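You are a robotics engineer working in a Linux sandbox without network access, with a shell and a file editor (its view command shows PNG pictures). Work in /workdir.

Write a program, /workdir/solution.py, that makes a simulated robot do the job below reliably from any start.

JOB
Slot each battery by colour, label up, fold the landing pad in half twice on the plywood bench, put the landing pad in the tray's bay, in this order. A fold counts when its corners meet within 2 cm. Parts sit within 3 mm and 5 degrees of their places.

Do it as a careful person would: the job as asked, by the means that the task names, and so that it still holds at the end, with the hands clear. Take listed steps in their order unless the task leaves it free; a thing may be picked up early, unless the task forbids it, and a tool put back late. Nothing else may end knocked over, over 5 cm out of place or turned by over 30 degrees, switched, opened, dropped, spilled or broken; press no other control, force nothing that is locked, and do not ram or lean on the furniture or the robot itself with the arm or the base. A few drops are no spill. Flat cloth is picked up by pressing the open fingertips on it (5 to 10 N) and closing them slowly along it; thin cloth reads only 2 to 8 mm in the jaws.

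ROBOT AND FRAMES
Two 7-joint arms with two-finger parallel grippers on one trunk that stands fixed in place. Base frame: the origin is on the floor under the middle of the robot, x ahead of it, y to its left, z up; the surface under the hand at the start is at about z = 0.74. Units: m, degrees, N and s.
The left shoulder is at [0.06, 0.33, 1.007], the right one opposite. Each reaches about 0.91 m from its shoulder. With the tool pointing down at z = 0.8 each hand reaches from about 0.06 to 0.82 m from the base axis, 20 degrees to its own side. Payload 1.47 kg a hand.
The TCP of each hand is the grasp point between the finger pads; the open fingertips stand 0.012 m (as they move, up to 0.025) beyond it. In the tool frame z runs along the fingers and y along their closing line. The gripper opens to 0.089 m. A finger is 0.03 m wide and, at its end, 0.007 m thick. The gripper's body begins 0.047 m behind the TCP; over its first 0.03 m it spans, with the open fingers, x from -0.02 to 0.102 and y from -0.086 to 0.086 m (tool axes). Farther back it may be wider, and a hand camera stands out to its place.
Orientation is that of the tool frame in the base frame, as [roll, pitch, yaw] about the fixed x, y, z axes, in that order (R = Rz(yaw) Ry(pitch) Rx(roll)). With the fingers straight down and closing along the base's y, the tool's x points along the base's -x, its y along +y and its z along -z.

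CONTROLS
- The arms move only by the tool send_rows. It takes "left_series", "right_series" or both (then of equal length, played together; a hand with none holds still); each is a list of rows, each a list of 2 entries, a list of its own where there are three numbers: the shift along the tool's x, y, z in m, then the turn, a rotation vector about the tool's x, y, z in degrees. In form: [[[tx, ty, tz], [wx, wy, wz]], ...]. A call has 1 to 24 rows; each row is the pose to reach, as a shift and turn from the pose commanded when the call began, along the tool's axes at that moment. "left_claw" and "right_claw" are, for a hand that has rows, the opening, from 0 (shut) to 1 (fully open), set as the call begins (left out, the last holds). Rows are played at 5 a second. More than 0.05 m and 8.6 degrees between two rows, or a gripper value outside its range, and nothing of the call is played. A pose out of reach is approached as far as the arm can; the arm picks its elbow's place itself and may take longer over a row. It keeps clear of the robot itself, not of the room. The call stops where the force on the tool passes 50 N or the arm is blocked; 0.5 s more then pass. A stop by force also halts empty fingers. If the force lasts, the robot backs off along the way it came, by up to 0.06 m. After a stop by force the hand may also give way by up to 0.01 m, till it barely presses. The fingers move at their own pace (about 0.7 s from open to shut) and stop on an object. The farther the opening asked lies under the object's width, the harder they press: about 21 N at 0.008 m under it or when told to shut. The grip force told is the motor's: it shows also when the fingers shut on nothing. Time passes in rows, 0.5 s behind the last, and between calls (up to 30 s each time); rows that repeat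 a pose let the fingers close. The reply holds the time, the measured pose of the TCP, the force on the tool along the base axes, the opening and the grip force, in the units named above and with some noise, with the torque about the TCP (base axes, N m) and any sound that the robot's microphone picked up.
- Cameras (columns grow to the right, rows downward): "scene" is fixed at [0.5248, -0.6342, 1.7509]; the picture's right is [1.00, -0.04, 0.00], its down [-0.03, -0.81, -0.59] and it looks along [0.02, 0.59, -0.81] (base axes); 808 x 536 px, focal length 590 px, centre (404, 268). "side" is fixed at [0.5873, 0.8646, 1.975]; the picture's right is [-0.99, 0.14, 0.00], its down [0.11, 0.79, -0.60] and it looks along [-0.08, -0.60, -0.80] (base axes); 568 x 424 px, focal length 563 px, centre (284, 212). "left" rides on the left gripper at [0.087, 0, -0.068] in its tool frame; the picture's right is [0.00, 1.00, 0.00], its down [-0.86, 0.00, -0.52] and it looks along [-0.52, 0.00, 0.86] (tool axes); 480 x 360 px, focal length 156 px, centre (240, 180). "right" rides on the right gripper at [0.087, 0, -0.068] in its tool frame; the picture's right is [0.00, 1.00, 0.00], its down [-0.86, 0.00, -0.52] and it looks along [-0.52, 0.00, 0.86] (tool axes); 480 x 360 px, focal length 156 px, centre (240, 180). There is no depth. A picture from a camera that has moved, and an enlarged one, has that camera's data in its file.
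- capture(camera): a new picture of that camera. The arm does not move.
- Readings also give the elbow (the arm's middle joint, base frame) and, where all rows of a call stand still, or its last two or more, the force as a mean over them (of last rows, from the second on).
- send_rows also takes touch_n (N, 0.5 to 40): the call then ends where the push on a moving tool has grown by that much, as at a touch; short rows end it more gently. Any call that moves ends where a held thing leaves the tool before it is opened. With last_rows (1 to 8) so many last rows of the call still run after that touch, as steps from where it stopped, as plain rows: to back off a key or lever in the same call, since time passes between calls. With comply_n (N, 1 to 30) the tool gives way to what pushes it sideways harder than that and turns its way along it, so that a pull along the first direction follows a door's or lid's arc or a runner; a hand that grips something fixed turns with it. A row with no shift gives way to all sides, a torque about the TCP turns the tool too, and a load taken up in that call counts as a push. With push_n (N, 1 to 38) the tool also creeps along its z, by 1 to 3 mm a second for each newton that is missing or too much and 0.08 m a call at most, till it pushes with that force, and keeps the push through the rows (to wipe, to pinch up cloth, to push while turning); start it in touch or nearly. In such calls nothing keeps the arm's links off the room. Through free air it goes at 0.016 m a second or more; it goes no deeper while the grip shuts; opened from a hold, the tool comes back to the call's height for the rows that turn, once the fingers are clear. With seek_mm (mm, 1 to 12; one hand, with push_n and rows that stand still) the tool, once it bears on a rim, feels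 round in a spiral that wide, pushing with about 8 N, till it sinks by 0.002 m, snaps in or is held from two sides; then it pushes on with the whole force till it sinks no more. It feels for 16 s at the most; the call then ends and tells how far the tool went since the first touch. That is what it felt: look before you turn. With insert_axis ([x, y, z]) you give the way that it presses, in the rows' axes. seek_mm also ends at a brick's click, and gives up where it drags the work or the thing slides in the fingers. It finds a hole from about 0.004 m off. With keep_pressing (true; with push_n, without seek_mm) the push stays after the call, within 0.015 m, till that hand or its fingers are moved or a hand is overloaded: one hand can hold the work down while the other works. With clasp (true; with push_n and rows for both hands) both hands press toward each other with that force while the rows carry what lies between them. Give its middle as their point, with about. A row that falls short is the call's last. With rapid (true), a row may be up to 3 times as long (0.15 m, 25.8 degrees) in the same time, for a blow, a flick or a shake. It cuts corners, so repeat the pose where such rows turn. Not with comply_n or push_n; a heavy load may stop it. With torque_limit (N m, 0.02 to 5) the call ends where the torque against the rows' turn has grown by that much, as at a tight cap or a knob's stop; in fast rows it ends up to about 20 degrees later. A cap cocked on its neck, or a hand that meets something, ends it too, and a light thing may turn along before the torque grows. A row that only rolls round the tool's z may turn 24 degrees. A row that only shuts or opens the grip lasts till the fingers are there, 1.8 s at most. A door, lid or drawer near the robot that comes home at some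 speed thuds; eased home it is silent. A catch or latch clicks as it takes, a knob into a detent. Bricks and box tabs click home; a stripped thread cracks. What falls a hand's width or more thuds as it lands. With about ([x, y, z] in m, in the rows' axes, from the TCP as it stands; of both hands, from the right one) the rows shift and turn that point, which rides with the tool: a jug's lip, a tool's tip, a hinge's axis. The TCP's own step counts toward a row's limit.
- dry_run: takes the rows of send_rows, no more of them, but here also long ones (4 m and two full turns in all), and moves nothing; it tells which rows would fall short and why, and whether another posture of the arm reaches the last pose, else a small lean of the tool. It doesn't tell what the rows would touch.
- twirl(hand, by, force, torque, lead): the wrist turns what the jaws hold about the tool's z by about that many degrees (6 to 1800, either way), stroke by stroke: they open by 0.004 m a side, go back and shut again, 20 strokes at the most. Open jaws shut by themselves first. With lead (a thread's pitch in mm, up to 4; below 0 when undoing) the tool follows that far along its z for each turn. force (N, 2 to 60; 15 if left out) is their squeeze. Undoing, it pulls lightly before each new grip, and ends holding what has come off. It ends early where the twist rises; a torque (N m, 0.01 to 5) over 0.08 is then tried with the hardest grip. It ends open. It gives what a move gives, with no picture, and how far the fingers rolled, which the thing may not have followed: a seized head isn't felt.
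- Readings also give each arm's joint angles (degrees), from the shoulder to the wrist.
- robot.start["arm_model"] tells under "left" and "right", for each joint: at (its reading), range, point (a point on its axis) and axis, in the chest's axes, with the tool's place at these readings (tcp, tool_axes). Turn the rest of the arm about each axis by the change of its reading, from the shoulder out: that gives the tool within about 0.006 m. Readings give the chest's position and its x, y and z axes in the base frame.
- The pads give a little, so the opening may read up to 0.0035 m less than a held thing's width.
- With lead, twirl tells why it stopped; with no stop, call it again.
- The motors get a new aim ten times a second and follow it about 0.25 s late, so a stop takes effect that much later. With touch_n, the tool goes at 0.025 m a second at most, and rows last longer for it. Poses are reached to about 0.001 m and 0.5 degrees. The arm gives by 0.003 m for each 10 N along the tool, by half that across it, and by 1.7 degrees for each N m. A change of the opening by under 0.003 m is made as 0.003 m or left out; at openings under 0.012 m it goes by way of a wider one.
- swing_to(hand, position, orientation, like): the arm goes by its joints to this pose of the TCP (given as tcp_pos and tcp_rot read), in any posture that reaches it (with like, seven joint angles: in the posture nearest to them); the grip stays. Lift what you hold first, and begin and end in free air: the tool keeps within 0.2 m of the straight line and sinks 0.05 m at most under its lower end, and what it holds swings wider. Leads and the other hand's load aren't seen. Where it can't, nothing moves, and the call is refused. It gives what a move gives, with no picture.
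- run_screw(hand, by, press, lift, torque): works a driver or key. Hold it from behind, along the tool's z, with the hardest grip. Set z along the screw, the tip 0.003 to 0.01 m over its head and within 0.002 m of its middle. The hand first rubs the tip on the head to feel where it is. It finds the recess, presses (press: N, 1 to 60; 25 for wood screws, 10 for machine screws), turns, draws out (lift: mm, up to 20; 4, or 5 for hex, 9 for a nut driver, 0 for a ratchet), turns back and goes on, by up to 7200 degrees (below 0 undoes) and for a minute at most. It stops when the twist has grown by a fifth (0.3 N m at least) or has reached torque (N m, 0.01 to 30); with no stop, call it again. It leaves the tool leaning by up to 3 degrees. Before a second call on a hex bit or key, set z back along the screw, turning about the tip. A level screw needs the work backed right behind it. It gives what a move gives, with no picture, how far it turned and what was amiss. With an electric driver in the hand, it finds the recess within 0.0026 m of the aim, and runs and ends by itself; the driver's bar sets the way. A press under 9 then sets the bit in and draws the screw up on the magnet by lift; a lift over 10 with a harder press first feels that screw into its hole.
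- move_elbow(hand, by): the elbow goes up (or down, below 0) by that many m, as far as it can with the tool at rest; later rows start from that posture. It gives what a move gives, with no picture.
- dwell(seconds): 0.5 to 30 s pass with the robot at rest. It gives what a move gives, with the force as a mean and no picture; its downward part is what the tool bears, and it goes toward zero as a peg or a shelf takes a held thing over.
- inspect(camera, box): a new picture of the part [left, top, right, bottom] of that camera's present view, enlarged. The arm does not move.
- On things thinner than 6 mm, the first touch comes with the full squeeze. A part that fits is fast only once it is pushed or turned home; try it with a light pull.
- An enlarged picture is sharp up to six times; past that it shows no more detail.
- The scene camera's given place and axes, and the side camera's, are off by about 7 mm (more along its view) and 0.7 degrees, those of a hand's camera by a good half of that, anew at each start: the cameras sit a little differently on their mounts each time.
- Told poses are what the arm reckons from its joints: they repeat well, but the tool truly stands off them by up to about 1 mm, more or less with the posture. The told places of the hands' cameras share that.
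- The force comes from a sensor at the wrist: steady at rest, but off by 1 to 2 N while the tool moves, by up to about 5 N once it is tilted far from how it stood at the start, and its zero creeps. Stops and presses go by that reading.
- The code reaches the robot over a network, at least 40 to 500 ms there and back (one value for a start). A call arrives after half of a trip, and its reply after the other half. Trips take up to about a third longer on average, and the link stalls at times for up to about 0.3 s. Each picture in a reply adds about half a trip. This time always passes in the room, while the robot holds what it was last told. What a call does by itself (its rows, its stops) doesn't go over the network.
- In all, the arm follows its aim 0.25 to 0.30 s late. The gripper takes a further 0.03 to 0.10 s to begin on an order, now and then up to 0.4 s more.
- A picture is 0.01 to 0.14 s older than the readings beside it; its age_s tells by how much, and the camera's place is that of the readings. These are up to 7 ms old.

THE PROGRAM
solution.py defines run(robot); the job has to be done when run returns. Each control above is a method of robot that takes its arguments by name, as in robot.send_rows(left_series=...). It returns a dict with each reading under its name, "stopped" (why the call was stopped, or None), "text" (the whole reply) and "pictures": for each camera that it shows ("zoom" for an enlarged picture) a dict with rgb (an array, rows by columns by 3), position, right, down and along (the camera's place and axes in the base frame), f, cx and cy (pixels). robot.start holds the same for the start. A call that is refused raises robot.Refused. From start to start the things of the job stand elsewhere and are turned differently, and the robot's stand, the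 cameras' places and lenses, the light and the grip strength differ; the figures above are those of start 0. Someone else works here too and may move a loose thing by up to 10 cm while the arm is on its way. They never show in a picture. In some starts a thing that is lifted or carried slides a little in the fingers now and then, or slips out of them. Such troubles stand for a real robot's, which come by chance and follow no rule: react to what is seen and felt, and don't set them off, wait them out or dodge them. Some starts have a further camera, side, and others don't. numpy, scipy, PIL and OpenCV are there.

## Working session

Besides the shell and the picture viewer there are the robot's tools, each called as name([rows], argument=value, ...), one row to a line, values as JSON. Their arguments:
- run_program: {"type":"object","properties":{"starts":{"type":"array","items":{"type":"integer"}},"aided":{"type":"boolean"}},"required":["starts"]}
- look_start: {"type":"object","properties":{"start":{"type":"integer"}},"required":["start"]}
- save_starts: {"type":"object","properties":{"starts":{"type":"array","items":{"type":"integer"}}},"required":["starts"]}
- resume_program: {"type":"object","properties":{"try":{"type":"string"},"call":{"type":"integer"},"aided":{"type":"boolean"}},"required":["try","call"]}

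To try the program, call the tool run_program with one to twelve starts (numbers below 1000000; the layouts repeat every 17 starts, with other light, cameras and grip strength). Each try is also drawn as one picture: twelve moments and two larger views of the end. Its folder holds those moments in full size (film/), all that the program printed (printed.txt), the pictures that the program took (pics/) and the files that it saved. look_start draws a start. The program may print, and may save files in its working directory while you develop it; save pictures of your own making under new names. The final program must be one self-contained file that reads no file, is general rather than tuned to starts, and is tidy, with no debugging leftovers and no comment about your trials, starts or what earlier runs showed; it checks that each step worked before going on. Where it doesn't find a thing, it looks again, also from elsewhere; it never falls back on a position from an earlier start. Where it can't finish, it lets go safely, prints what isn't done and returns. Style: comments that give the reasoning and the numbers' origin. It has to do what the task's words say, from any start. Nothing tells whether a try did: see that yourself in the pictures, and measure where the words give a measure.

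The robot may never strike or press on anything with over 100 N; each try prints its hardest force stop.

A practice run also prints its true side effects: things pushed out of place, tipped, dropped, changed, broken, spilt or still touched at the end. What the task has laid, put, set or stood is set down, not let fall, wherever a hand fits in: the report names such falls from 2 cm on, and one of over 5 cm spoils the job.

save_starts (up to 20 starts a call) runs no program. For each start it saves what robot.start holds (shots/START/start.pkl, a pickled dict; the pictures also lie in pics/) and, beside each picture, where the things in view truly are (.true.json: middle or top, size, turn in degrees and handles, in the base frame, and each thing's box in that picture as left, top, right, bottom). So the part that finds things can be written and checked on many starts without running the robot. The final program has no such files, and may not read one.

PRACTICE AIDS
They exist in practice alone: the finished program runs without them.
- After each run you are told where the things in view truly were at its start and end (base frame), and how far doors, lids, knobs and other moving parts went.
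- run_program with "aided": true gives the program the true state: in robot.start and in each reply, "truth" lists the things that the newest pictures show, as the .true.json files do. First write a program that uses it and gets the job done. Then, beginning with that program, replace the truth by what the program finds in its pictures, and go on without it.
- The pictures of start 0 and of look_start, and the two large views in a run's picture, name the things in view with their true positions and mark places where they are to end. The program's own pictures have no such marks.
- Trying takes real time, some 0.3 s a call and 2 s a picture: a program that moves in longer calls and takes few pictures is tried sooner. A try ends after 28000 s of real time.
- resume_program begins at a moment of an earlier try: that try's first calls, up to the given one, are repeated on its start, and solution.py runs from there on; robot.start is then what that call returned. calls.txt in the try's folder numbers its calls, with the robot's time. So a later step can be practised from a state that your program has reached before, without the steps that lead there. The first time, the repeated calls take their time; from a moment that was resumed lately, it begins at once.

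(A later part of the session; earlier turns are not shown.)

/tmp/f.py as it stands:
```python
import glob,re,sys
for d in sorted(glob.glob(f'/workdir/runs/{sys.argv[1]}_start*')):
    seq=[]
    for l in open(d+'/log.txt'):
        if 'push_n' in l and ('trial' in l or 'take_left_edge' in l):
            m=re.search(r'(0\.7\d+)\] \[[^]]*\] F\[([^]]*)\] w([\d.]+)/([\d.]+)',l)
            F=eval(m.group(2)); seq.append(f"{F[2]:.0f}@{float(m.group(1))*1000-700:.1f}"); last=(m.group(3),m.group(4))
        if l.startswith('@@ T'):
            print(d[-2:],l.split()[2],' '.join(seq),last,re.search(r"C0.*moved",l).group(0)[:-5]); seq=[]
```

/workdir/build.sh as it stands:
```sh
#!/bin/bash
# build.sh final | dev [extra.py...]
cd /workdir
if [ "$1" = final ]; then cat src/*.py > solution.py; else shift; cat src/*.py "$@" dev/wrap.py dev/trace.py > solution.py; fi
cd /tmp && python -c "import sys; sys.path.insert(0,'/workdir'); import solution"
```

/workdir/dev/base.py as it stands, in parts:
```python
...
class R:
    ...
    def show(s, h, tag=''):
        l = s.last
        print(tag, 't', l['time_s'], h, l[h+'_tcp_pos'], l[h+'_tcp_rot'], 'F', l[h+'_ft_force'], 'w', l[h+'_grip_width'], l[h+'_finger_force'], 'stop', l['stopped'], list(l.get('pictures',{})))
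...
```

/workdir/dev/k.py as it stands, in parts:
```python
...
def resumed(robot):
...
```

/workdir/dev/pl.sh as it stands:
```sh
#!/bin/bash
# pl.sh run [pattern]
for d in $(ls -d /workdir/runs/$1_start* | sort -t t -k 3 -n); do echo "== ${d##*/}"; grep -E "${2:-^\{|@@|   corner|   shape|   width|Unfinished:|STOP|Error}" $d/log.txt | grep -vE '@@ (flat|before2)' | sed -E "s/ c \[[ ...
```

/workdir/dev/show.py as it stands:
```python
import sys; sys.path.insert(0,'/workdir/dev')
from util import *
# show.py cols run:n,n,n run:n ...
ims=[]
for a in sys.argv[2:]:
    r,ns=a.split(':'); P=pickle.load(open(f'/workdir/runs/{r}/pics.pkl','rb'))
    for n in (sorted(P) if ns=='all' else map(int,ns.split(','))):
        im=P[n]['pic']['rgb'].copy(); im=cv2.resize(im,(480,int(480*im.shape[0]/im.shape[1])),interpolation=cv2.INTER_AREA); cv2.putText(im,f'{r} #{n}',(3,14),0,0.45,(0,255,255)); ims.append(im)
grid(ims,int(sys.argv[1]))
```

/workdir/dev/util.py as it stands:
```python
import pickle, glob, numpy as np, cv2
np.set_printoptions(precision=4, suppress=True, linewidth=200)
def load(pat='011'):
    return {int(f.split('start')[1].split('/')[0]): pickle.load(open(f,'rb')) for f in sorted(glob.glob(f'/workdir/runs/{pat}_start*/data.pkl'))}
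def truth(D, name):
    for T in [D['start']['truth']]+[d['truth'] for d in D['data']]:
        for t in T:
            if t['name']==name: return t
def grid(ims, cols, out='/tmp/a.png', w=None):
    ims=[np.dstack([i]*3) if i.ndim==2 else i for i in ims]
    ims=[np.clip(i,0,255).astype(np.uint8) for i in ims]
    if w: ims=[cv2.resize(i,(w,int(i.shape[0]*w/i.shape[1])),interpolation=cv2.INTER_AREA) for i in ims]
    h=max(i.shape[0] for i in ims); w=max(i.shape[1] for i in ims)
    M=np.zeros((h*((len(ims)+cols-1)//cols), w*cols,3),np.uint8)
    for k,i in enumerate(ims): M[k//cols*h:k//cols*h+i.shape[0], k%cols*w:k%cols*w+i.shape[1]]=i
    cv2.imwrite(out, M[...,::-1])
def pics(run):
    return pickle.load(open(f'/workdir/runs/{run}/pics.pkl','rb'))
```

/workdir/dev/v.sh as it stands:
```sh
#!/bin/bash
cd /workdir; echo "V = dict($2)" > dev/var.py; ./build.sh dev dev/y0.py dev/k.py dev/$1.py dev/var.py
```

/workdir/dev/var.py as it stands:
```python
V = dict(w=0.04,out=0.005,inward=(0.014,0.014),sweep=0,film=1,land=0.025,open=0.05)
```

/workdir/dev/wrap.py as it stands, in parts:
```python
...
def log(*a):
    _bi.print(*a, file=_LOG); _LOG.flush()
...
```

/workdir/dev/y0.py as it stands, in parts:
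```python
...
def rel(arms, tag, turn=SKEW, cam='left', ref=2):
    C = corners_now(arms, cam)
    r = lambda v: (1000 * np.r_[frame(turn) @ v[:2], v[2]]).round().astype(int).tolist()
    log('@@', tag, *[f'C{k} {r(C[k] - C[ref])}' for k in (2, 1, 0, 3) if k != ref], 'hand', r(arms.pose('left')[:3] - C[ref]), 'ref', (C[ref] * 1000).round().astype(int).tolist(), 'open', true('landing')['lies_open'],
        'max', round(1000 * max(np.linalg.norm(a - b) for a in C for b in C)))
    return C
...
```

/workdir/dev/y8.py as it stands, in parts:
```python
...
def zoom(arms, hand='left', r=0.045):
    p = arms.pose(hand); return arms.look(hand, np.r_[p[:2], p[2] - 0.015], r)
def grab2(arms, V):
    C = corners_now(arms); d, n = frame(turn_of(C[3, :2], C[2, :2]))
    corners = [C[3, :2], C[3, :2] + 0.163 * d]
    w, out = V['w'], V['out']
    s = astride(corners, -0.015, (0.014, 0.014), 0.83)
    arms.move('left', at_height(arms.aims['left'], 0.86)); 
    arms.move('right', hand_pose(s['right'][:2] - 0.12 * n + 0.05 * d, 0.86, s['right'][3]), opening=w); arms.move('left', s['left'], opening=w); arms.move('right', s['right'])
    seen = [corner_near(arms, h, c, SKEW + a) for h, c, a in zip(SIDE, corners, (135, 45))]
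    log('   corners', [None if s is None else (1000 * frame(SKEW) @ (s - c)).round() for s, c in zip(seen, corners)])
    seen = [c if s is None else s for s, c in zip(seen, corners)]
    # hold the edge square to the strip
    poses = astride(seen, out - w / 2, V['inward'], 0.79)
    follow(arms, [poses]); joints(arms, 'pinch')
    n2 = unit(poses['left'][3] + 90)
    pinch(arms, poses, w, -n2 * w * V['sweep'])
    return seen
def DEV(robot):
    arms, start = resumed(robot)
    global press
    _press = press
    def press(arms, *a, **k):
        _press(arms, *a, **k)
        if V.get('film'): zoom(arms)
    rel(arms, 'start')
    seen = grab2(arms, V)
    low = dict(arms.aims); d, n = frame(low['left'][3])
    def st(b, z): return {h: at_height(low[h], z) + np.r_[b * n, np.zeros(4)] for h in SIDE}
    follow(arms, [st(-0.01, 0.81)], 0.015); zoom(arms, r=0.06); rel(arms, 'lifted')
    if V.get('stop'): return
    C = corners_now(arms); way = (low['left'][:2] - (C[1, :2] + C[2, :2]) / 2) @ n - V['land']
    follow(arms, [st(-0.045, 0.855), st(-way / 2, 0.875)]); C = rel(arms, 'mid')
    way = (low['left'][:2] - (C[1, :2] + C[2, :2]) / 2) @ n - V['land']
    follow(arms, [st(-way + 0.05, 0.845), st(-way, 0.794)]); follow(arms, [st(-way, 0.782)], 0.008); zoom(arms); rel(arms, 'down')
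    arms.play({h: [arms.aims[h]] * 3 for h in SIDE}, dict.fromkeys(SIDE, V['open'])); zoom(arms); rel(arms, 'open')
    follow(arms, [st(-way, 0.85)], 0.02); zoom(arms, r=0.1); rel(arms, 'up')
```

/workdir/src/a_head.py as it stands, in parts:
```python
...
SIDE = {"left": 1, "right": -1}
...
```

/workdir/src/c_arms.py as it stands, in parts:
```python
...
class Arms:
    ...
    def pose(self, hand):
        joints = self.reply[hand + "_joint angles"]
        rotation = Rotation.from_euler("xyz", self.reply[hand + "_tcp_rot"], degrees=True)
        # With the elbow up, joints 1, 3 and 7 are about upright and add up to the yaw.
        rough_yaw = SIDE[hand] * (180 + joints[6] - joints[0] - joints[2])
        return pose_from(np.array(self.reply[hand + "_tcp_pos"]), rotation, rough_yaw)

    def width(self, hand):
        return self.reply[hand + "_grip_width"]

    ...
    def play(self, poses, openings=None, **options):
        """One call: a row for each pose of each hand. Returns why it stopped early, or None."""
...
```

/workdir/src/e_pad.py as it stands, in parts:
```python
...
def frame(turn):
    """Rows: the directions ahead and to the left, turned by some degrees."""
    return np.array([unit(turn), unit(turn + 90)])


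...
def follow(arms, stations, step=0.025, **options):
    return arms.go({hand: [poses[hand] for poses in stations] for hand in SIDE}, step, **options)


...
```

```bash
cd /workdir && cat > dev/zs.sh <<'E'
#!/bin/bash
# zs.sh run cols: show all enlarged pictures of a run
cd /workdir; d=$(ls -d runs/$1*); d=${d##*/}
python dev/show.py ${2:-4} $d:$(grep inspect runs/$d/log.txt | grep -E "${3:-.}" | sed -E 's/#([0-9]+).*/\1/' | paste -sd,)
E
chmod +x dev/zs.sh; W=220 dev/pl.sh 033; dev/zs.sh 033
```

```text
== 033_start18
@@ start C1 [6,4,5] C0 [10,336,1] C3 [10,335,0] hand [34,318,108] ref [252,-51,741] open 0.51 max 336
   corners [array([-0.,-1.]),array([-8.,-1.])]
@@ J pinch ([115,-33,-100,142,-50,44,-158],[0,0,0,0,0,0]) ([36,54,15,67,-14,61,83],[0,1,0,0,0,0]) None
   width 0.004 0.0029
@@ lifted C1 [5,4,5] C0 [-1,296,46] C3 [21,335,0] hand [15,295,67] ref [264,-43,741] open 0.49 max 336
@@ mid C1 [5,4,5] C0 [-5,166,111] C3 [119,229,0] hand [13,166,133] ref [264,-43,741] open 0.33 max 259
@@ down C1 [2,0,4] C0 [-6,28,18] C3 [118,141,20] hand [11,27,39] ref [262,-42,741] open 0.25 max 185
@@ open C1 [2,0,3] C0 [-4,16,30] C3 [118,142,20] hand [11,27,39] ref [262,-42,741] open 0.25 max 186
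@@ up C1 [1,1,1] C0 [-10,-6,16] C3 [118,141,19] hand [12,27,109] ref [262,-42,741] open 0.26 max 195
```

View /tmp/a.png

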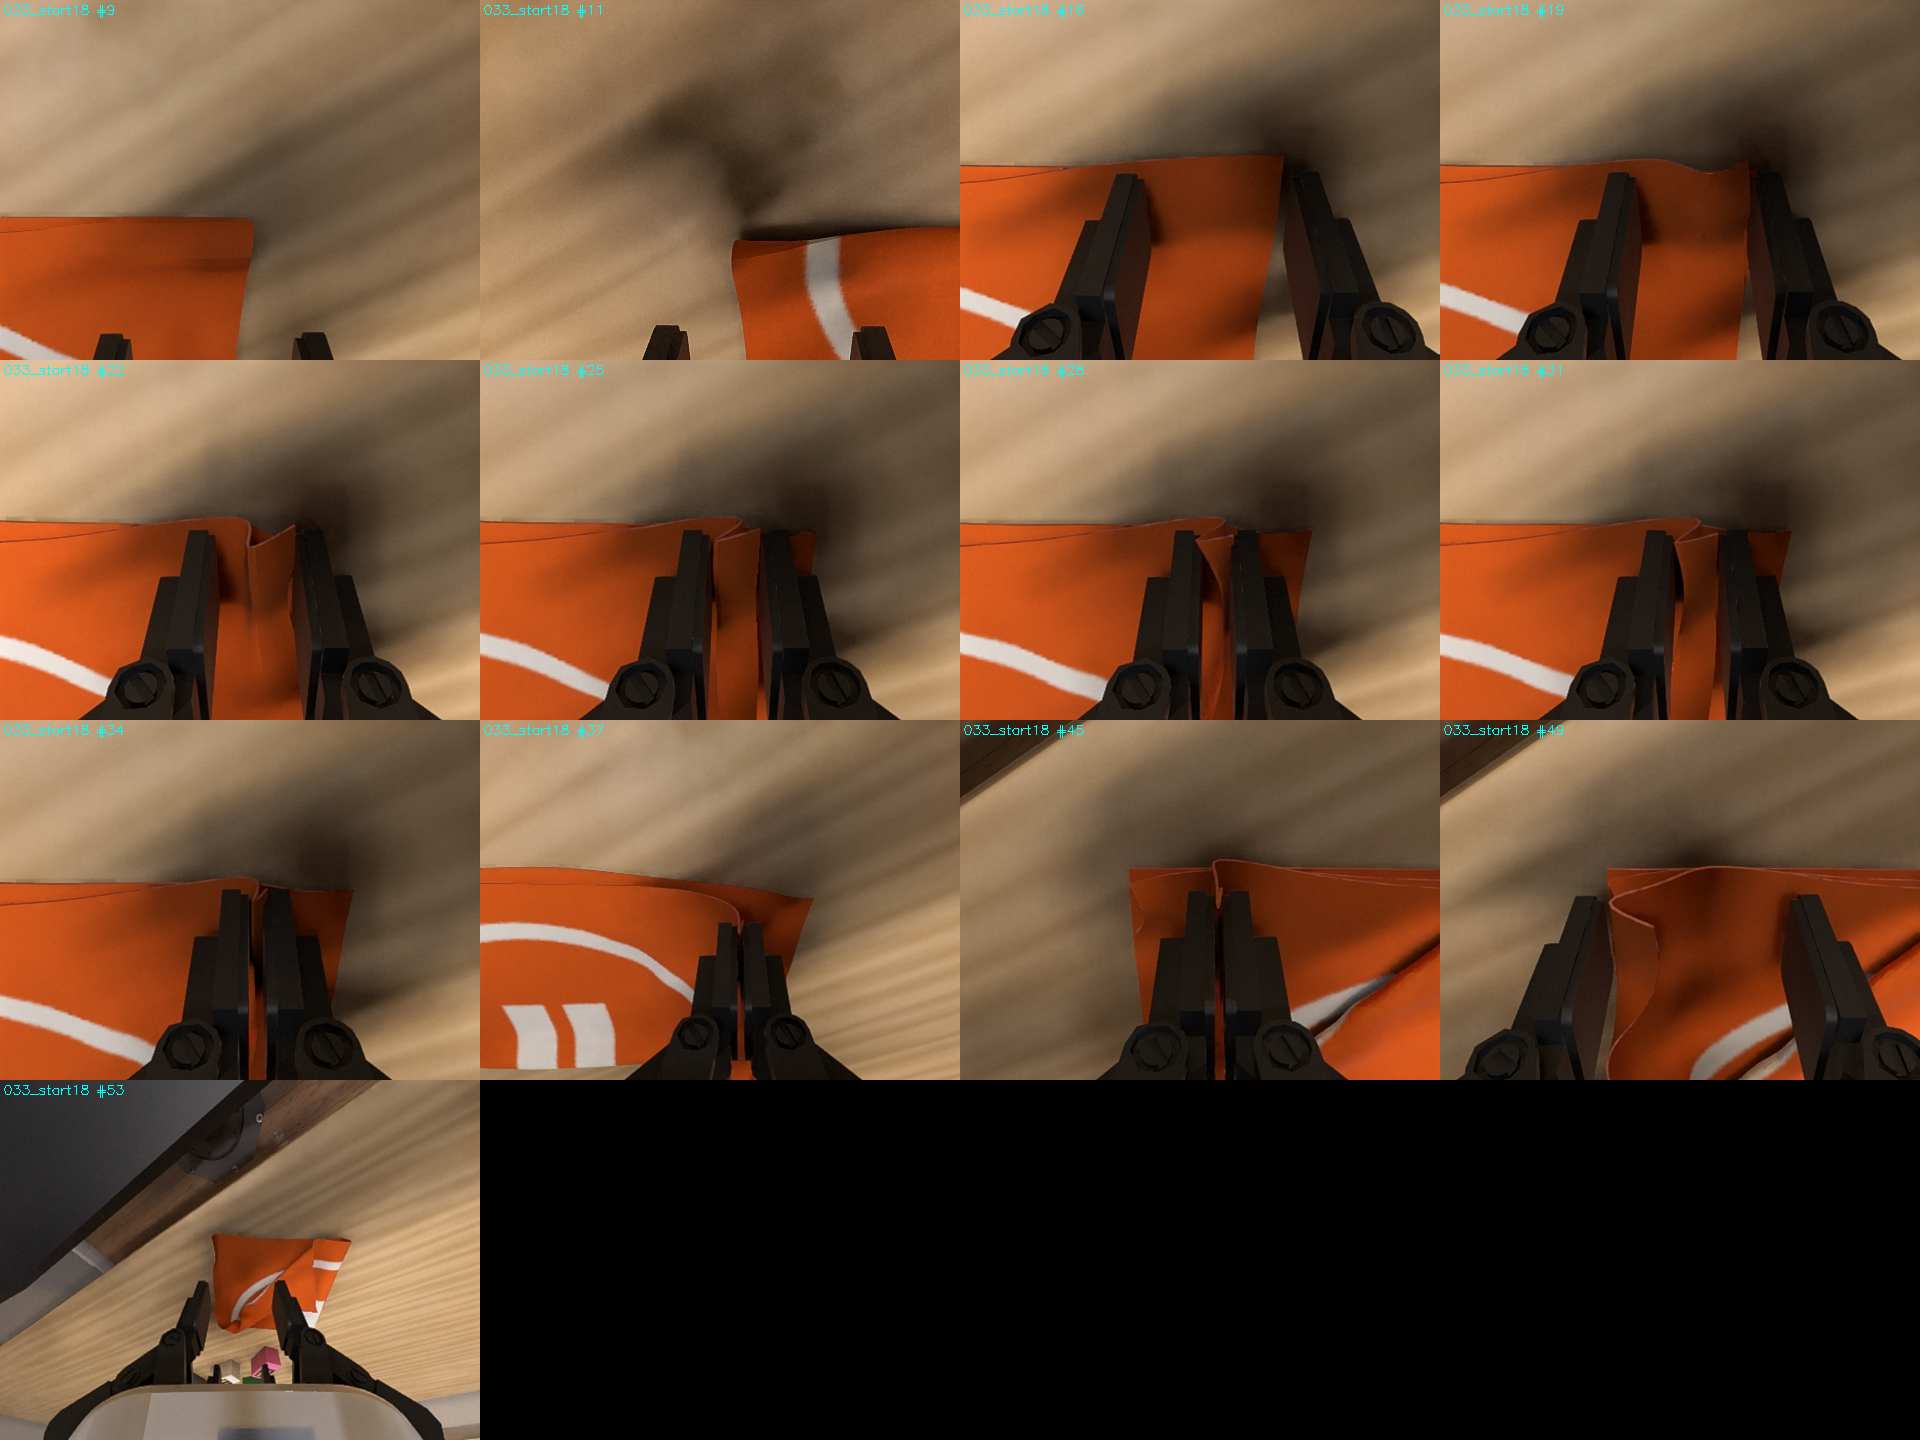

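```bash
cd /workdir && dev/v.sh y8 "w=0.046,out=-0.008,inward=(0.014,0.014),sweep=0,film=1,land=0.035,open=0.05"
```

```text
(no output)
```

resume_program(try="030_start18", call=30, aided=true)

```text
start 18: the program ran to its end; ended at 81 s after 66 calls; force stops 0; side effects: none; picture: runs/034_start18/film.png
truly, at the start (base frame, m): green flight pack middle [0.621, -0.187, 0.756], turned -103.0 degrees; pink flight pack middle [0.532, -0.118, 0.756], turned -58.0 degrees; white flight pack middle [0.527, -0.215, 0.756], turned -88.0 degrees; blue flight pack middle [0.633, -0.062, 0.756], turned -109.0 degrees; landing pad middle [0.607, 0.151, 0.741], its own corners [[0.469, 0.335, 0.741], [0.428, 0.01, 0.741], [0.757, -0.026, 0.741], [0.668, 0.167, 0.741]], 88% lying open; plywood bench top [0.625, -0.325, 0.74], turned -90.0 degrees; tray's bay top [0.714, -0.45, 0.744], turned -90.0 degrees; grey field tray middle [0.67, -0.45, 0.758], turned -90.0 degrees
truly, at the end (base frame, m): green flight pack middle [0.621, -0.187, 0.756], turned -103.0 degrees; pink flight pack middle [0.532, -0.118, 0.756], turned -58.0 degrees; white flight pack middle [0.527, -0.215, 0.756], turned -88.0 degrees; blue flight pack middle [0.633, -0.062, 0.756], turned -109.0 degrees; landing pad middle [0.379, -0.027, 0.747], its own corners [[0.285, 0.018, 0.741], [0.275, -0.034, 0.744], [0.271, -0.034, 0.741], [0.406, 0.008, 0.766]], 24% lying open; plywood bench top [0.625, -0.325, 0.74], turned -90.0 degrees; tray's bay top [0.714, -0.45, 0.744], turned -90.0 degrees; grey field tray middle [0.67, -0.45, 0.758], turned -90.0 degrees
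```

```bash
cd /workdir && W=220 dev/pl.sh 034; dev/zs.sh 034 4 "zoom"; grep -h push_n runs/03[34]*/log.txt | sed -E "s/\[[a-z_<2]*DEV\]//; s/, 'right_claw': [0-9.]*//" | cut -c1-215
```

```text
== 034_start18
@@ start C1 [6,4,5] C0 [10,336,1] C3 [10,335,0] hand [34,318,108] ref [252,-51,741] open 0.51 max 336
   corners [array([2.,1.]),array([-8.,-1.])]
@@ J pinch ([116,-32,-100,142,-50,44,-157],[0,0,0,0,0,0]) ([34,50,15,74,-14,58,84],[0,0,0,0,0,0]) None
   width 0.0096 0.0052
@@ lifted C1 [6,4,4] C0 [-10,284,36] C3 [25,324,0] hand [11,278,69] ref [271,-43,741] open 0.44 max 325
@@ mid C1 [5,3,4] C0 [-11,160,101] C3 [102,172,29] hand [9,155,134] ref [272,-35,741] open 0.29 max 202
@@ down C1 [3,2,3] C0 [-16,45,10] C3 [96,102,31] hand [4,36,41] ref [271,-34,741] open 0.23 max 143
@@ open C1 [3,2,3] C0 [-14,52,0] C3 [96,104,25] hand [4,36,41] ref [271,-34,741] open 0.24 max 144
@@ up C1 [3,2,3] C0 [-14,52,0] C3 [96,104,25] hand [5,36,109] ref [271,-34,741] open 0.24 max 144
#14 58.2   {'push_n': 7, 'left_claw': 0.45} l: [0.4317, 0.2115, 0.7652] [-179.7, -0.1, 148.3] F[-1.5, 0.2, 7.7] w0.0408/1.7 r: [0.54, 0.1477, 0.7652] [179.9, 0.0, -31.3] F[-1.1, -1.2, 6.2] w0.0404/2.0  
#17 59.7   {'push_n': 7, 'left_claw': 0.35} l: [0.4317, 0.2119, 0.7663] [-179.7, 0.1, 148.7] F[-0.5, -0.8, 5.6] w0.0312/1.4 r: [0.54, 0.1473, 0.766] [-180.0, 0.0, -31.3] F[-0.9, -1.2, 6.2] w0.032/1.4  
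#20 61.2   {'push_n': 7, 'left_claw': 0.25} l: [0.4318, 0.2111, 0.7667] [-179.8, -0.1, 148.6] F[-2.0, -0.9, 8.7] w0.0216/1.6 r: [0.5399, 0.1476, 0.7665] [-179.9, -0.1, -31.8] F[-0.7, -0.8, 6.6] w0.0224/1.2  
#23 62.6   {'push_n': 7, 'left_claw': 0.16} l: [0.4318, 0.2112, 0.7668] [-180.0, 0.1, 148.4] F[-1.2, -1.3, 7.7] w0.014/0.4 r: [0.5396, 0.1473, 0.7665] [-179.8, -0.2, -31.7] F[-1.3, -1.6, 7.1] w0.0133/1.7  
#26 68.7   {'push_n': 7, 'left_claw': 0.0} l: [0.4318, 0.212, 0.7666] [-180.0, 0.2, 148.3] F[0.2, -1.4, 6.9] w0.0075/14.2 r: [0.5399, 0.1478, 0.7661] [-179.7, -0.1, -31.7] F[-0.7, -1.0, 6.7] w0.0029/4.8  
#29 70.1   {'push_n': 3, 'left_claw': 0.16} l: [0.4322, 0.2135, 0.7668] [180.0, 0.4, 148.4] F[0.4, 0.2, 5.0] w0.0137/0.1  
#32 71.4   {'push_n': 3, 'left_claw': 0.0} l: [0.4317, 0.2133, 0.7665] [179.9, 0.3, 148.4] F[1.0, 0.8, 4.8] w0.004/3.1  
#14 57.1   {'push_n': 7, 'left_claw': 0.52} l: [0.4259, 0.1995, 0.765] [179.8, 0.1, 147.4] F[-0.8, 0.8, 9.2] w0.046/0.4 r: [0.5306, 0.1346, 0.7648] [-179.8, -0.1, -32.5] F[-1.5, -1.1, 6.6] w0.0464/1.8  
#17 58.6   {'push_n': 7, 'left_claw': 0.4} l: [0.4263, 0.1992, 0.7662] [-179.9, 0.0, 147.2] F[-1.0, -0.8, 7.6] w0.0341/1.3 r: [0.5316, 0.135, 0.7662] [-179.5, 0.0, -32.5] F[-0.6, -0.1, 6.6] w0.0348/0.9  
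#20 59.6   {'push_n': 7, 'left_claw': 0.28} l: [0.4264, 0.2003, 0.7669] [-179.9, 0.2, 147.7] F[-0.1, -0.4, 7.0] w0.0248/0.9 r: [0.5314, 0.1347, 0.7669] [-179.7, 0.0, -32.5] F[-1.2, -0.2, 6.6] w0.0224/0.8  
#23 60.6   {'push_n': 7, 'left_claw': 0.16} l: [0.4263, 0.2002, 0.767] [179.8, 0.2, 147.6] F[0.3, -1.4, 6.6] w0.0137/2.1 r: [0.5314, 0.135, 0.7669] [-179.5, 0.3, -32.4] F[0.1, 0.9, 6.8] w0.0133/1.5  
#26 62.0   {'push_n': 7, 'left_claw': 0.0} l: [0.4265, 0.2006, 0.767] [-179.8, 0.2, 147.6] F[1.7, -0.1, 5.9] w0.01/24.9 r: [0.5308, 0.1348, 0.7669] [-179.8, 0.1, -32.4] F[-0.9, 1.1, 7.0] w0.0056/6.0  
#29 63.6   {'push_n': 3, 'left_claw': 0.16} l: [0.4254, 0.2008, 0.7671] [179.9, 0.3, 147.6] F[0.6, -0.7, 4.1] w0.0133/1.2  
#32 65.2   {'push_n': 3, 'left_claw': 0.0} l: [0.4249, 0.2008, 0.7671] [179.7, 0.0, 147.6] F[1.3, -1.0, 2.5] w0.01/25.2  
#35 66.3   {'push_n': 3, 'left_claw': 0.16} l: [0.425, 0.2008, 0.7671] [180.0, 0.0, 147.3] F[0.6, -0.2, 3.1] w0.014/0.7  
#38 67.9   {'push_n': 3, 'left_claw': 0.0} l: [0.4248, 0.2007, 0.7669] [179.9, 0.1, 147.4] F[0.5, -0.5, 3.1] w0.01/24.5  
#41 69.0   {'push_n': 3, 'left_claw': 0.16} l: [0.4249, 0.2006, 0.767] [179.9, 0.1, 147.4] F[0.3, -0.3, 3.5] w0.014/0.7  
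#44 70.6   {'push_n': 3, 'left_claw': 0.0} l: [0.4249, 0.2008, 0.7669] [180.0, 0.0, 147.4] F[0.5, 0.0, 3.2] w0.0096/25.7  
```

View /tmp/a.png

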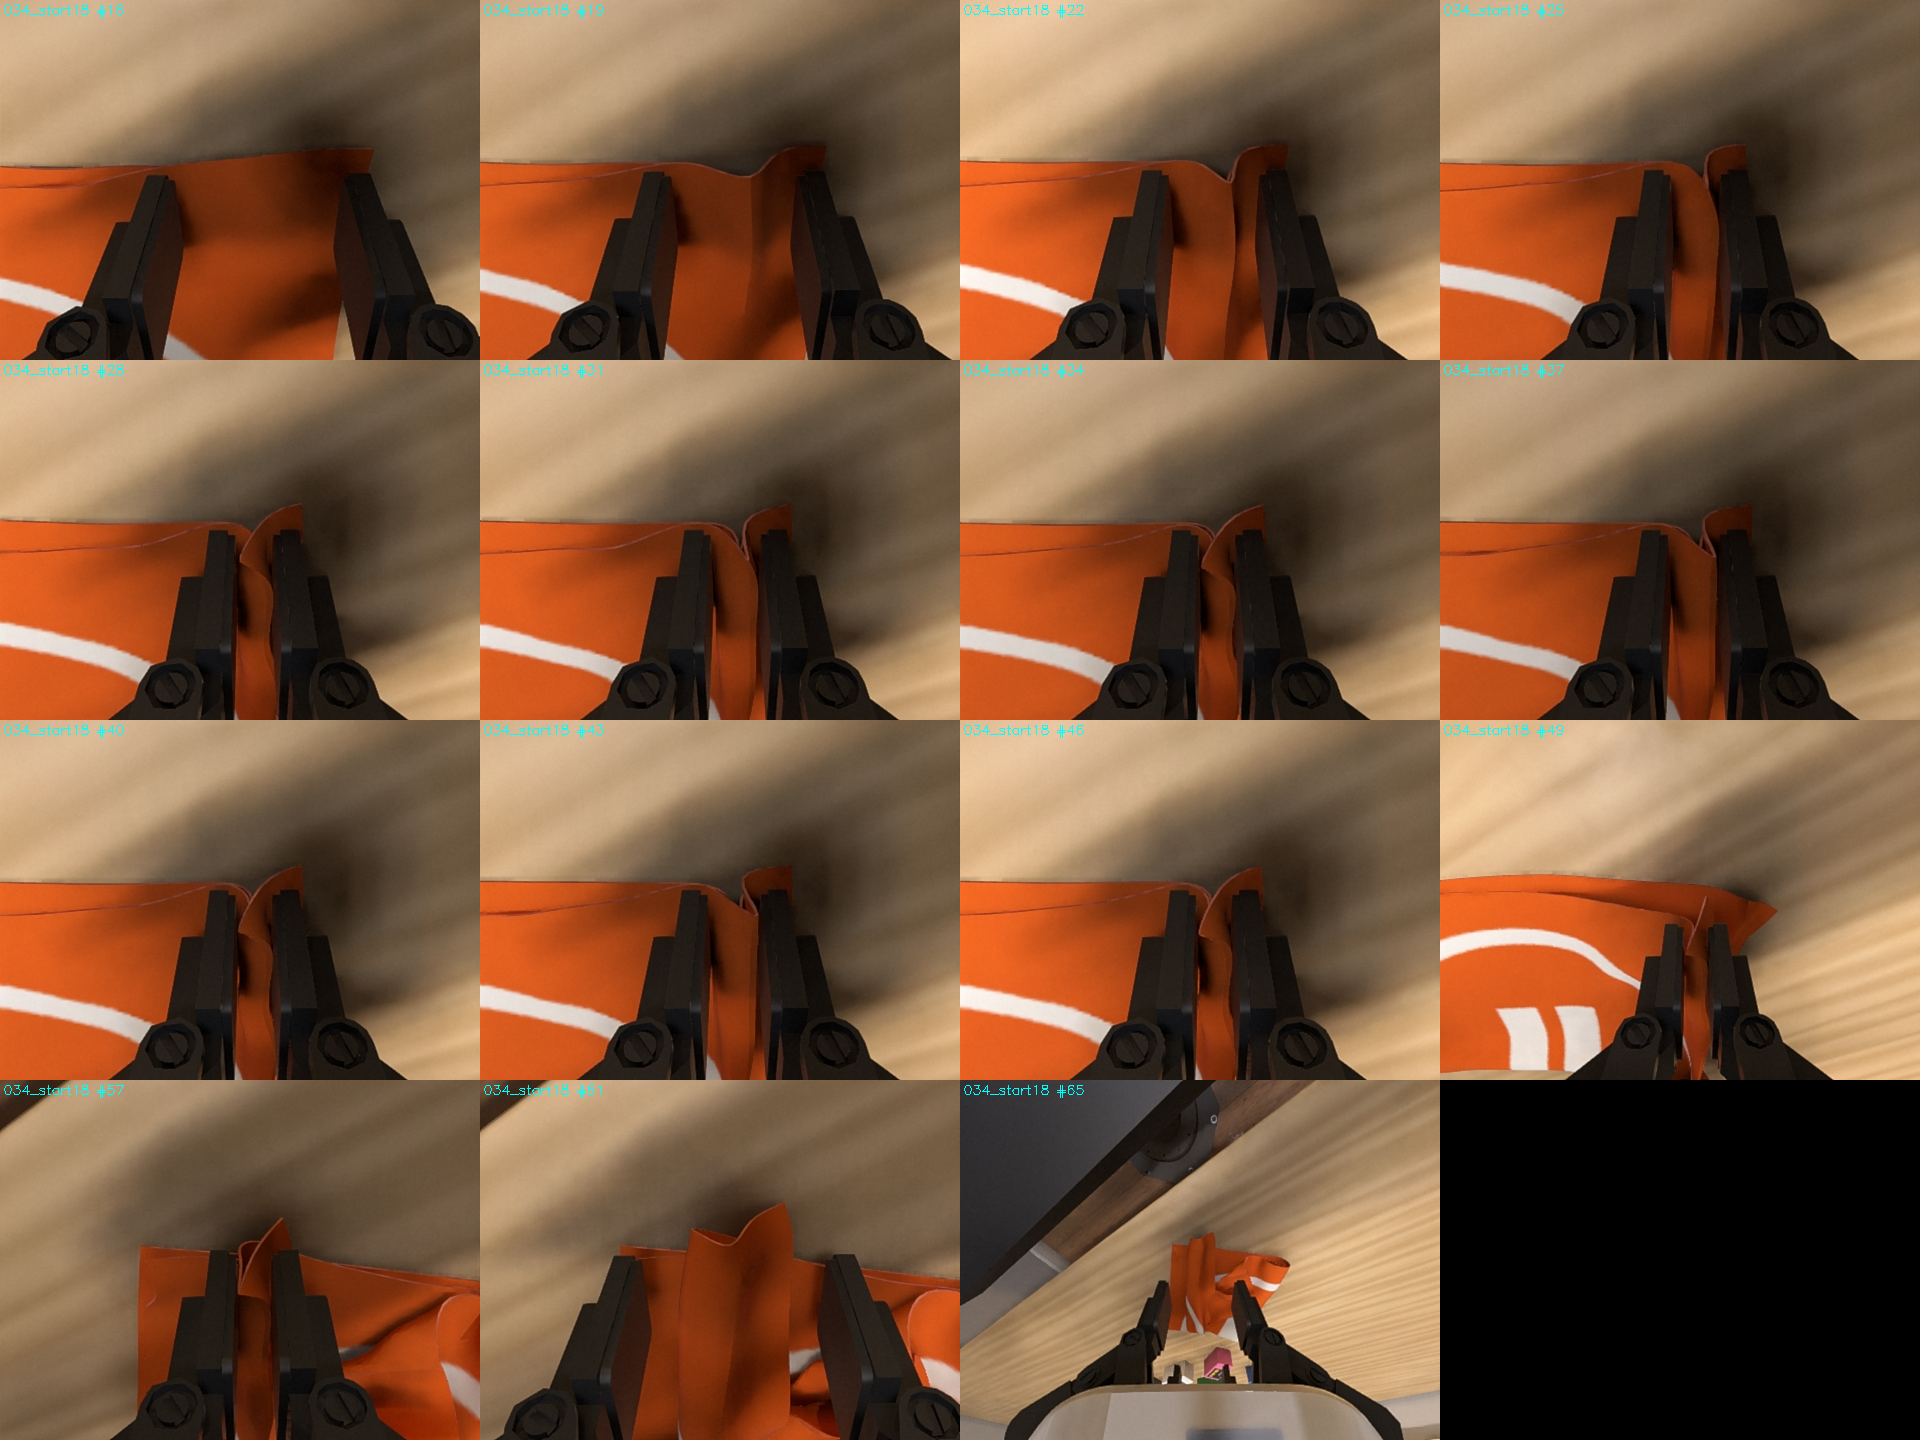

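```bash
cd /workdir && sed -i 's/^def DEV(robot):/def DEV8(robot):/' dev/y8.py && cat > dev/y9.py <<'E'
def DEV(robot):
    arms, start = resumed(robot)
    low = dict(arms.aims); d, n = frame(low['left'][3])
    def st(b, dz): return {h: low[h] + np.r_[b * n, dz, np.zeros(3)] for h in SIDE}
    for dz, o in V['seq']:
        arms.play({h: [st(0, dz)[h]] * 2 for h in SIDE}, dict.fromkeys(SIDE, o))
        log('   width', dz, o, arms.width('left'), arms.width('right'), arms.reply['left_ft_force'], arms.pose('left')[2]); zoom(arms)
    follow(arms, [st(-0.01, 0.045)], 0.015); zoom(arms, r=0.06); rel(arms, 'lifted')
E
cat > dev/v.sh <<'E'
#!/bin/bash
cd /workdir; echo "V = dict($2)" > dev/var.py; ./build.sh dev dev/y0.py dev/k.py $(for f in ${1//,/ }; do echo dev/$f.py; done) dev/var.py
E
dev/v.sh y8,y9 "seq=[(0.004,0.014),(0.004,0),(0.004,0.014),(0.007,0)]"
```

```text
(no output)
```

resume_program(try="034_start18", call=55, aided=true)

```text
start 18: the program ran to its end; ended at 68 s after 17 calls; force stops 0; side effects: landing pad is still touched; picture: runs/035_start18/film.png
truly, at the start (base frame, m): green flight pack middle [0.621, -0.187, 0.756], turned -103.0 degrees; pink flight pack middle [0.532, -0.118, 0.756], turned -58.0 degrees; white flight pack middle [0.527, -0.215, 0.756], turned -88.0 degrees; blue flight pack middle [0.633, -0.062, 0.756], turned -109.0 degrees; landing pad middle [0.607, 0.151, 0.741], its own corners [[0.469, 0.335, 0.741], [0.428, 0.01, 0.741], [0.757, -0.026, 0.741], [0.668, 0.167, 0.741]], 88% lying open; plywood bench top [0.625, -0.325, 0.74], turned -90.0 degrees; tray's bay top [0.714, -0.45, 0.744], turned -90.0 degrees; grey field tray middle [0.67, -0.45, 0.758], turned -90.0 degrees
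truly, at the end (base frame, m): green flight pack middle [0.621, -0.187, 0.756], turned -103.0 degrees; pink flight pack middle [0.532, -0.118, 0.756], turned -58.0 degrees; white flight pack middle [0.527, -0.215, 0.756], turned -88.0 degrees; blue flight pack middle [0.633, -0.062, 0.756], turned -109.0 degrees; landing pad middle [0.419, 0.057, 0.753], its own corners [[0.406, 0.206, 0.775], [0.276, -0.039, 0.745], [0.271, -0.044, 0.741], [0.413, 0.201, 0.765]], 43% lying open; plywood bench top [0.625, -0.325, 0.74], turned -90.0 degrees; tray's bay top [0.714, -0.45, 0.744], turned -90.0 degrees; white lead middle [0.6, 0.535, 0.742]
```

```bash
cd /workdir && sed -n '1,2p;50,57p' runs/034_start18/calls.txt; W=220 dev/pl.sh 035; dev/zs.sh 035 3 "zoom"
```

```text
1 0.1 s capture
2 2.2 s swing_to
50 59.6 s send_rows
51 59.7 s capture
52 59.8 s inspect
53 60.6 s send_rows
54 60.7 s capture
55 60.8 s inspect
56 62.0 s send_rows
57 62.0 s capture
== 035_start18
   width 0.004 0.014 0.0127 0.0127 [0.5,-0.6,-0.1] 0.7681
   width 0.004 0 0.01 0.0072 [1.0,-1.0,-0.1] 0.7686
   width 0.004 0.014 0.014 0.014 [-0.2,-0.1,-0.1] 0.7685
   width 0.007 0 0.0085 0.0036 [0.5,-0.3,0.2] 0.7716
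@@ lifted C1 [2,7,4] C0 [-8,284,34] C3 [0,283,24] hand [11,280,69] ref [271,-44,741] open 0.43 max 286
```

View /tmp/a.png

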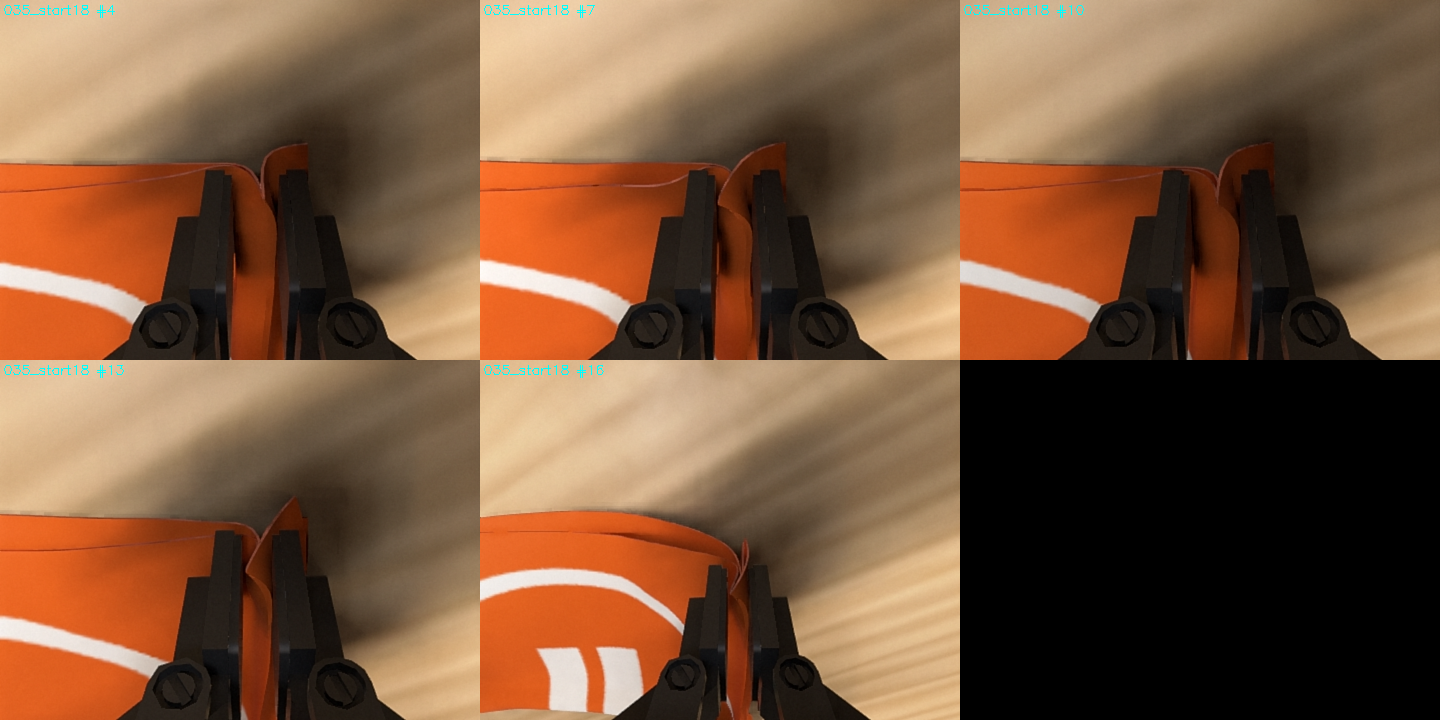

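```bash
cd /workdir && sed -i "s/^    follow(arms, \[poses\]); joints(arms, 'pinch')/    for p in poses.values(): p[4:] = leaning(V.get('tilt', 0), p[3] - 90 if p[3] > -120 else p[3] + 90)\n    follow(arms, [poses])/" dev/y8.py && echo "DEV = DEV8" > dev/y8d.py && dev/v.sh y8,y8d "w=0.04,out=0.005,tilt=3,inward=(0.014,0.014),sweep=0,film=1,land=0.025,open=0.05"
```

```text
(no output)
```

resume_program(try="030_start18", call=30, aided=true)

```text
start 18: the program ran to its end; ended at 72 s after 48 calls; force stops 0; side effects: none; picture: runs/036_start18/film.png
truly, at the start (base frame, m): green flight pack middle [0.621, -0.187, 0.756], turned -103.0 degrees; pink flight pack middle [0.532, -0.118, 0.756], turned -58.0 degrees; white flight pack middle [0.527, -0.215, 0.756], turned -88.0 degrees; blue flight pack middle [0.633, -0.062, 0.756], turned -109.0 degrees; landing pad middle [0.607, 0.151, 0.741], its own corners [[0.469, 0.335, 0.741], [0.428, 0.01, 0.741], [0.757, -0.026, 0.741], [0.668, 0.167, 0.741]], 88% lying open; plywood bench top [0.625, -0.325, 0.74], turned -90.0 degrees; tray's bay top [0.714, -0.45, 0.744], turned -90.0 degrees; grey field tray middle [0.67, -0.45, 0.758], turned -90.0 degrees
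truly, at the end (base frame, m): green flight pack middle [0.621, -0.187, 0.756], turned -103.0 degrees; pink flight pack middle [0.532, -0.118, 0.756], turned -58.0 degrees; white flight pack middle [0.527, -0.215, 0.756], turned -88.0 degrees; blue flight pack middle [0.633, -0.062, 0.756], turned -109.0 degrees; landing pad middle [0.364, -0.027, 0.744], its own corners [[0.241, -0.058, 0.751], [0.263, -0.048, 0.741], [0.262, -0.046, 0.741], [0.259, -0.045, 0.758]], 28% lying open; plywood bench top [0.625, -0.325, 0.74], turned -90.0 degrees; tray's bay top [0.714, -0.45, 0.744], turned -90.0 degrees; grey field tray middle [0.67, -0.45, 0.758], turned -90.0 degrees
```

```bash
cd /workdir && W=220 dev/pl.sh 036; dev/zs.sh 036 5 "zoom"; grep -h push_n runs/036*/log.txt | sed -E "s/\[[a-z_<28]*DEV8?\]//; s/, 'right_claw': [0-9.]*//" | cut -c1-215
```

```text
== 036_start18
@@ start C1 [6,4,5] C0 [10,336,1] C3 [10,335,0] hand [34,318,108] ref [252,-51,741] open 0.51 max 336
   corners [array([-0.,-1.]),array([-8.,-1.])]
   width 0.0036 0.004
@@ lifted C1 [6,4,5] C0 [-6,298,46] C3 [2,298,41] hand [16,298,66] ref [262,-46,741] open 0.46 max 302
@@ mid C1 [6,4,5] C0 [-9,168,112] C3 [-1,167,107] hand [13,167,132] ref [262,-46,741] open 0.31 max 202
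@@ down C1 [3,-1,5] C0 [-12,27,19] C3 [-3,26,14] hand [10,26,39] ref [262,-46,741] open 0.25 max 35
@@ open C1 [2,-1,2] C0 [-9,18,24] C3 [-2,19,19] hand [10,27,39] ref [262,-46,741] open 0.25 max 31
@@ up C1 [2,-1,0] C0 [-12,-21,10] C3 [-3,-1,17] hand [10,26,107] ref [262,-46,741] open 0.28 max 26
#14 56.6   {'push_n': 7, 'left_claw': 0.45} l: [0.4313, 0.2129, 0.7648] [-177.5, -0.1, 148.7] F[-2.1, 1.8, 8.0] w0.0408/0.8 r: [0.5398, 0.1477, 0.7645] [177.5, 0.0, -31.6] F[-0.9, -0.4, 5.6] w0.0404/0.8  
#17 57.5   {'push_n': 7, 'left_claw': 0.35} l: [0.4326, 0.2132, 0.7656] [-177.1, 0.0, 148.8] F[0.8, 2.1, 5.2] w0.0316/0.8 r: [0.5403, 0.1482, 0.7656] [177.4, 0.0, -31.6] F[0.5, 2.3, 4.5] w0.032/1.3  
#20 59.0   {'push_n': 7, 'left_claw': 0.25} l: [0.4317, 0.2109, 0.7659] [-176.9, 0.1, 148.3] F[-0.4, 0.4, 6.1] w0.0216/0.1 r: [0.5398, 0.1472, 0.7659] [177.1, 0.0, -31.6] F[-0.3, 0.2, 6.9] w0.0227/1.7  
#23 60.2   {'push_n': 7, 'left_claw': 0.16} l: [0.4319, 0.2104, 0.766] [-176.6, 0.3, 148.2] F[0.0, -1.6, 7.1] w0.014/0.5 r: [0.5401, 0.1468, 0.7661] [177.1, 0.2, -31.6] F[-0.3, -0.6, 8.0] w0.0137/1.8  
#26 61.5   {'push_n': 7, 'left_claw': 0.0} l: [0.4327, 0.2123, 0.7662] [-176.8, 0.4, 148.4] F[1.3, 0.0, 6.9] w0.0036/26.2 r: [0.5398, 0.1464, 0.7659] [177.3, 0.0, -31.4] F[-0.6, 0.0, 6.6] w0.004/3.8  
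```

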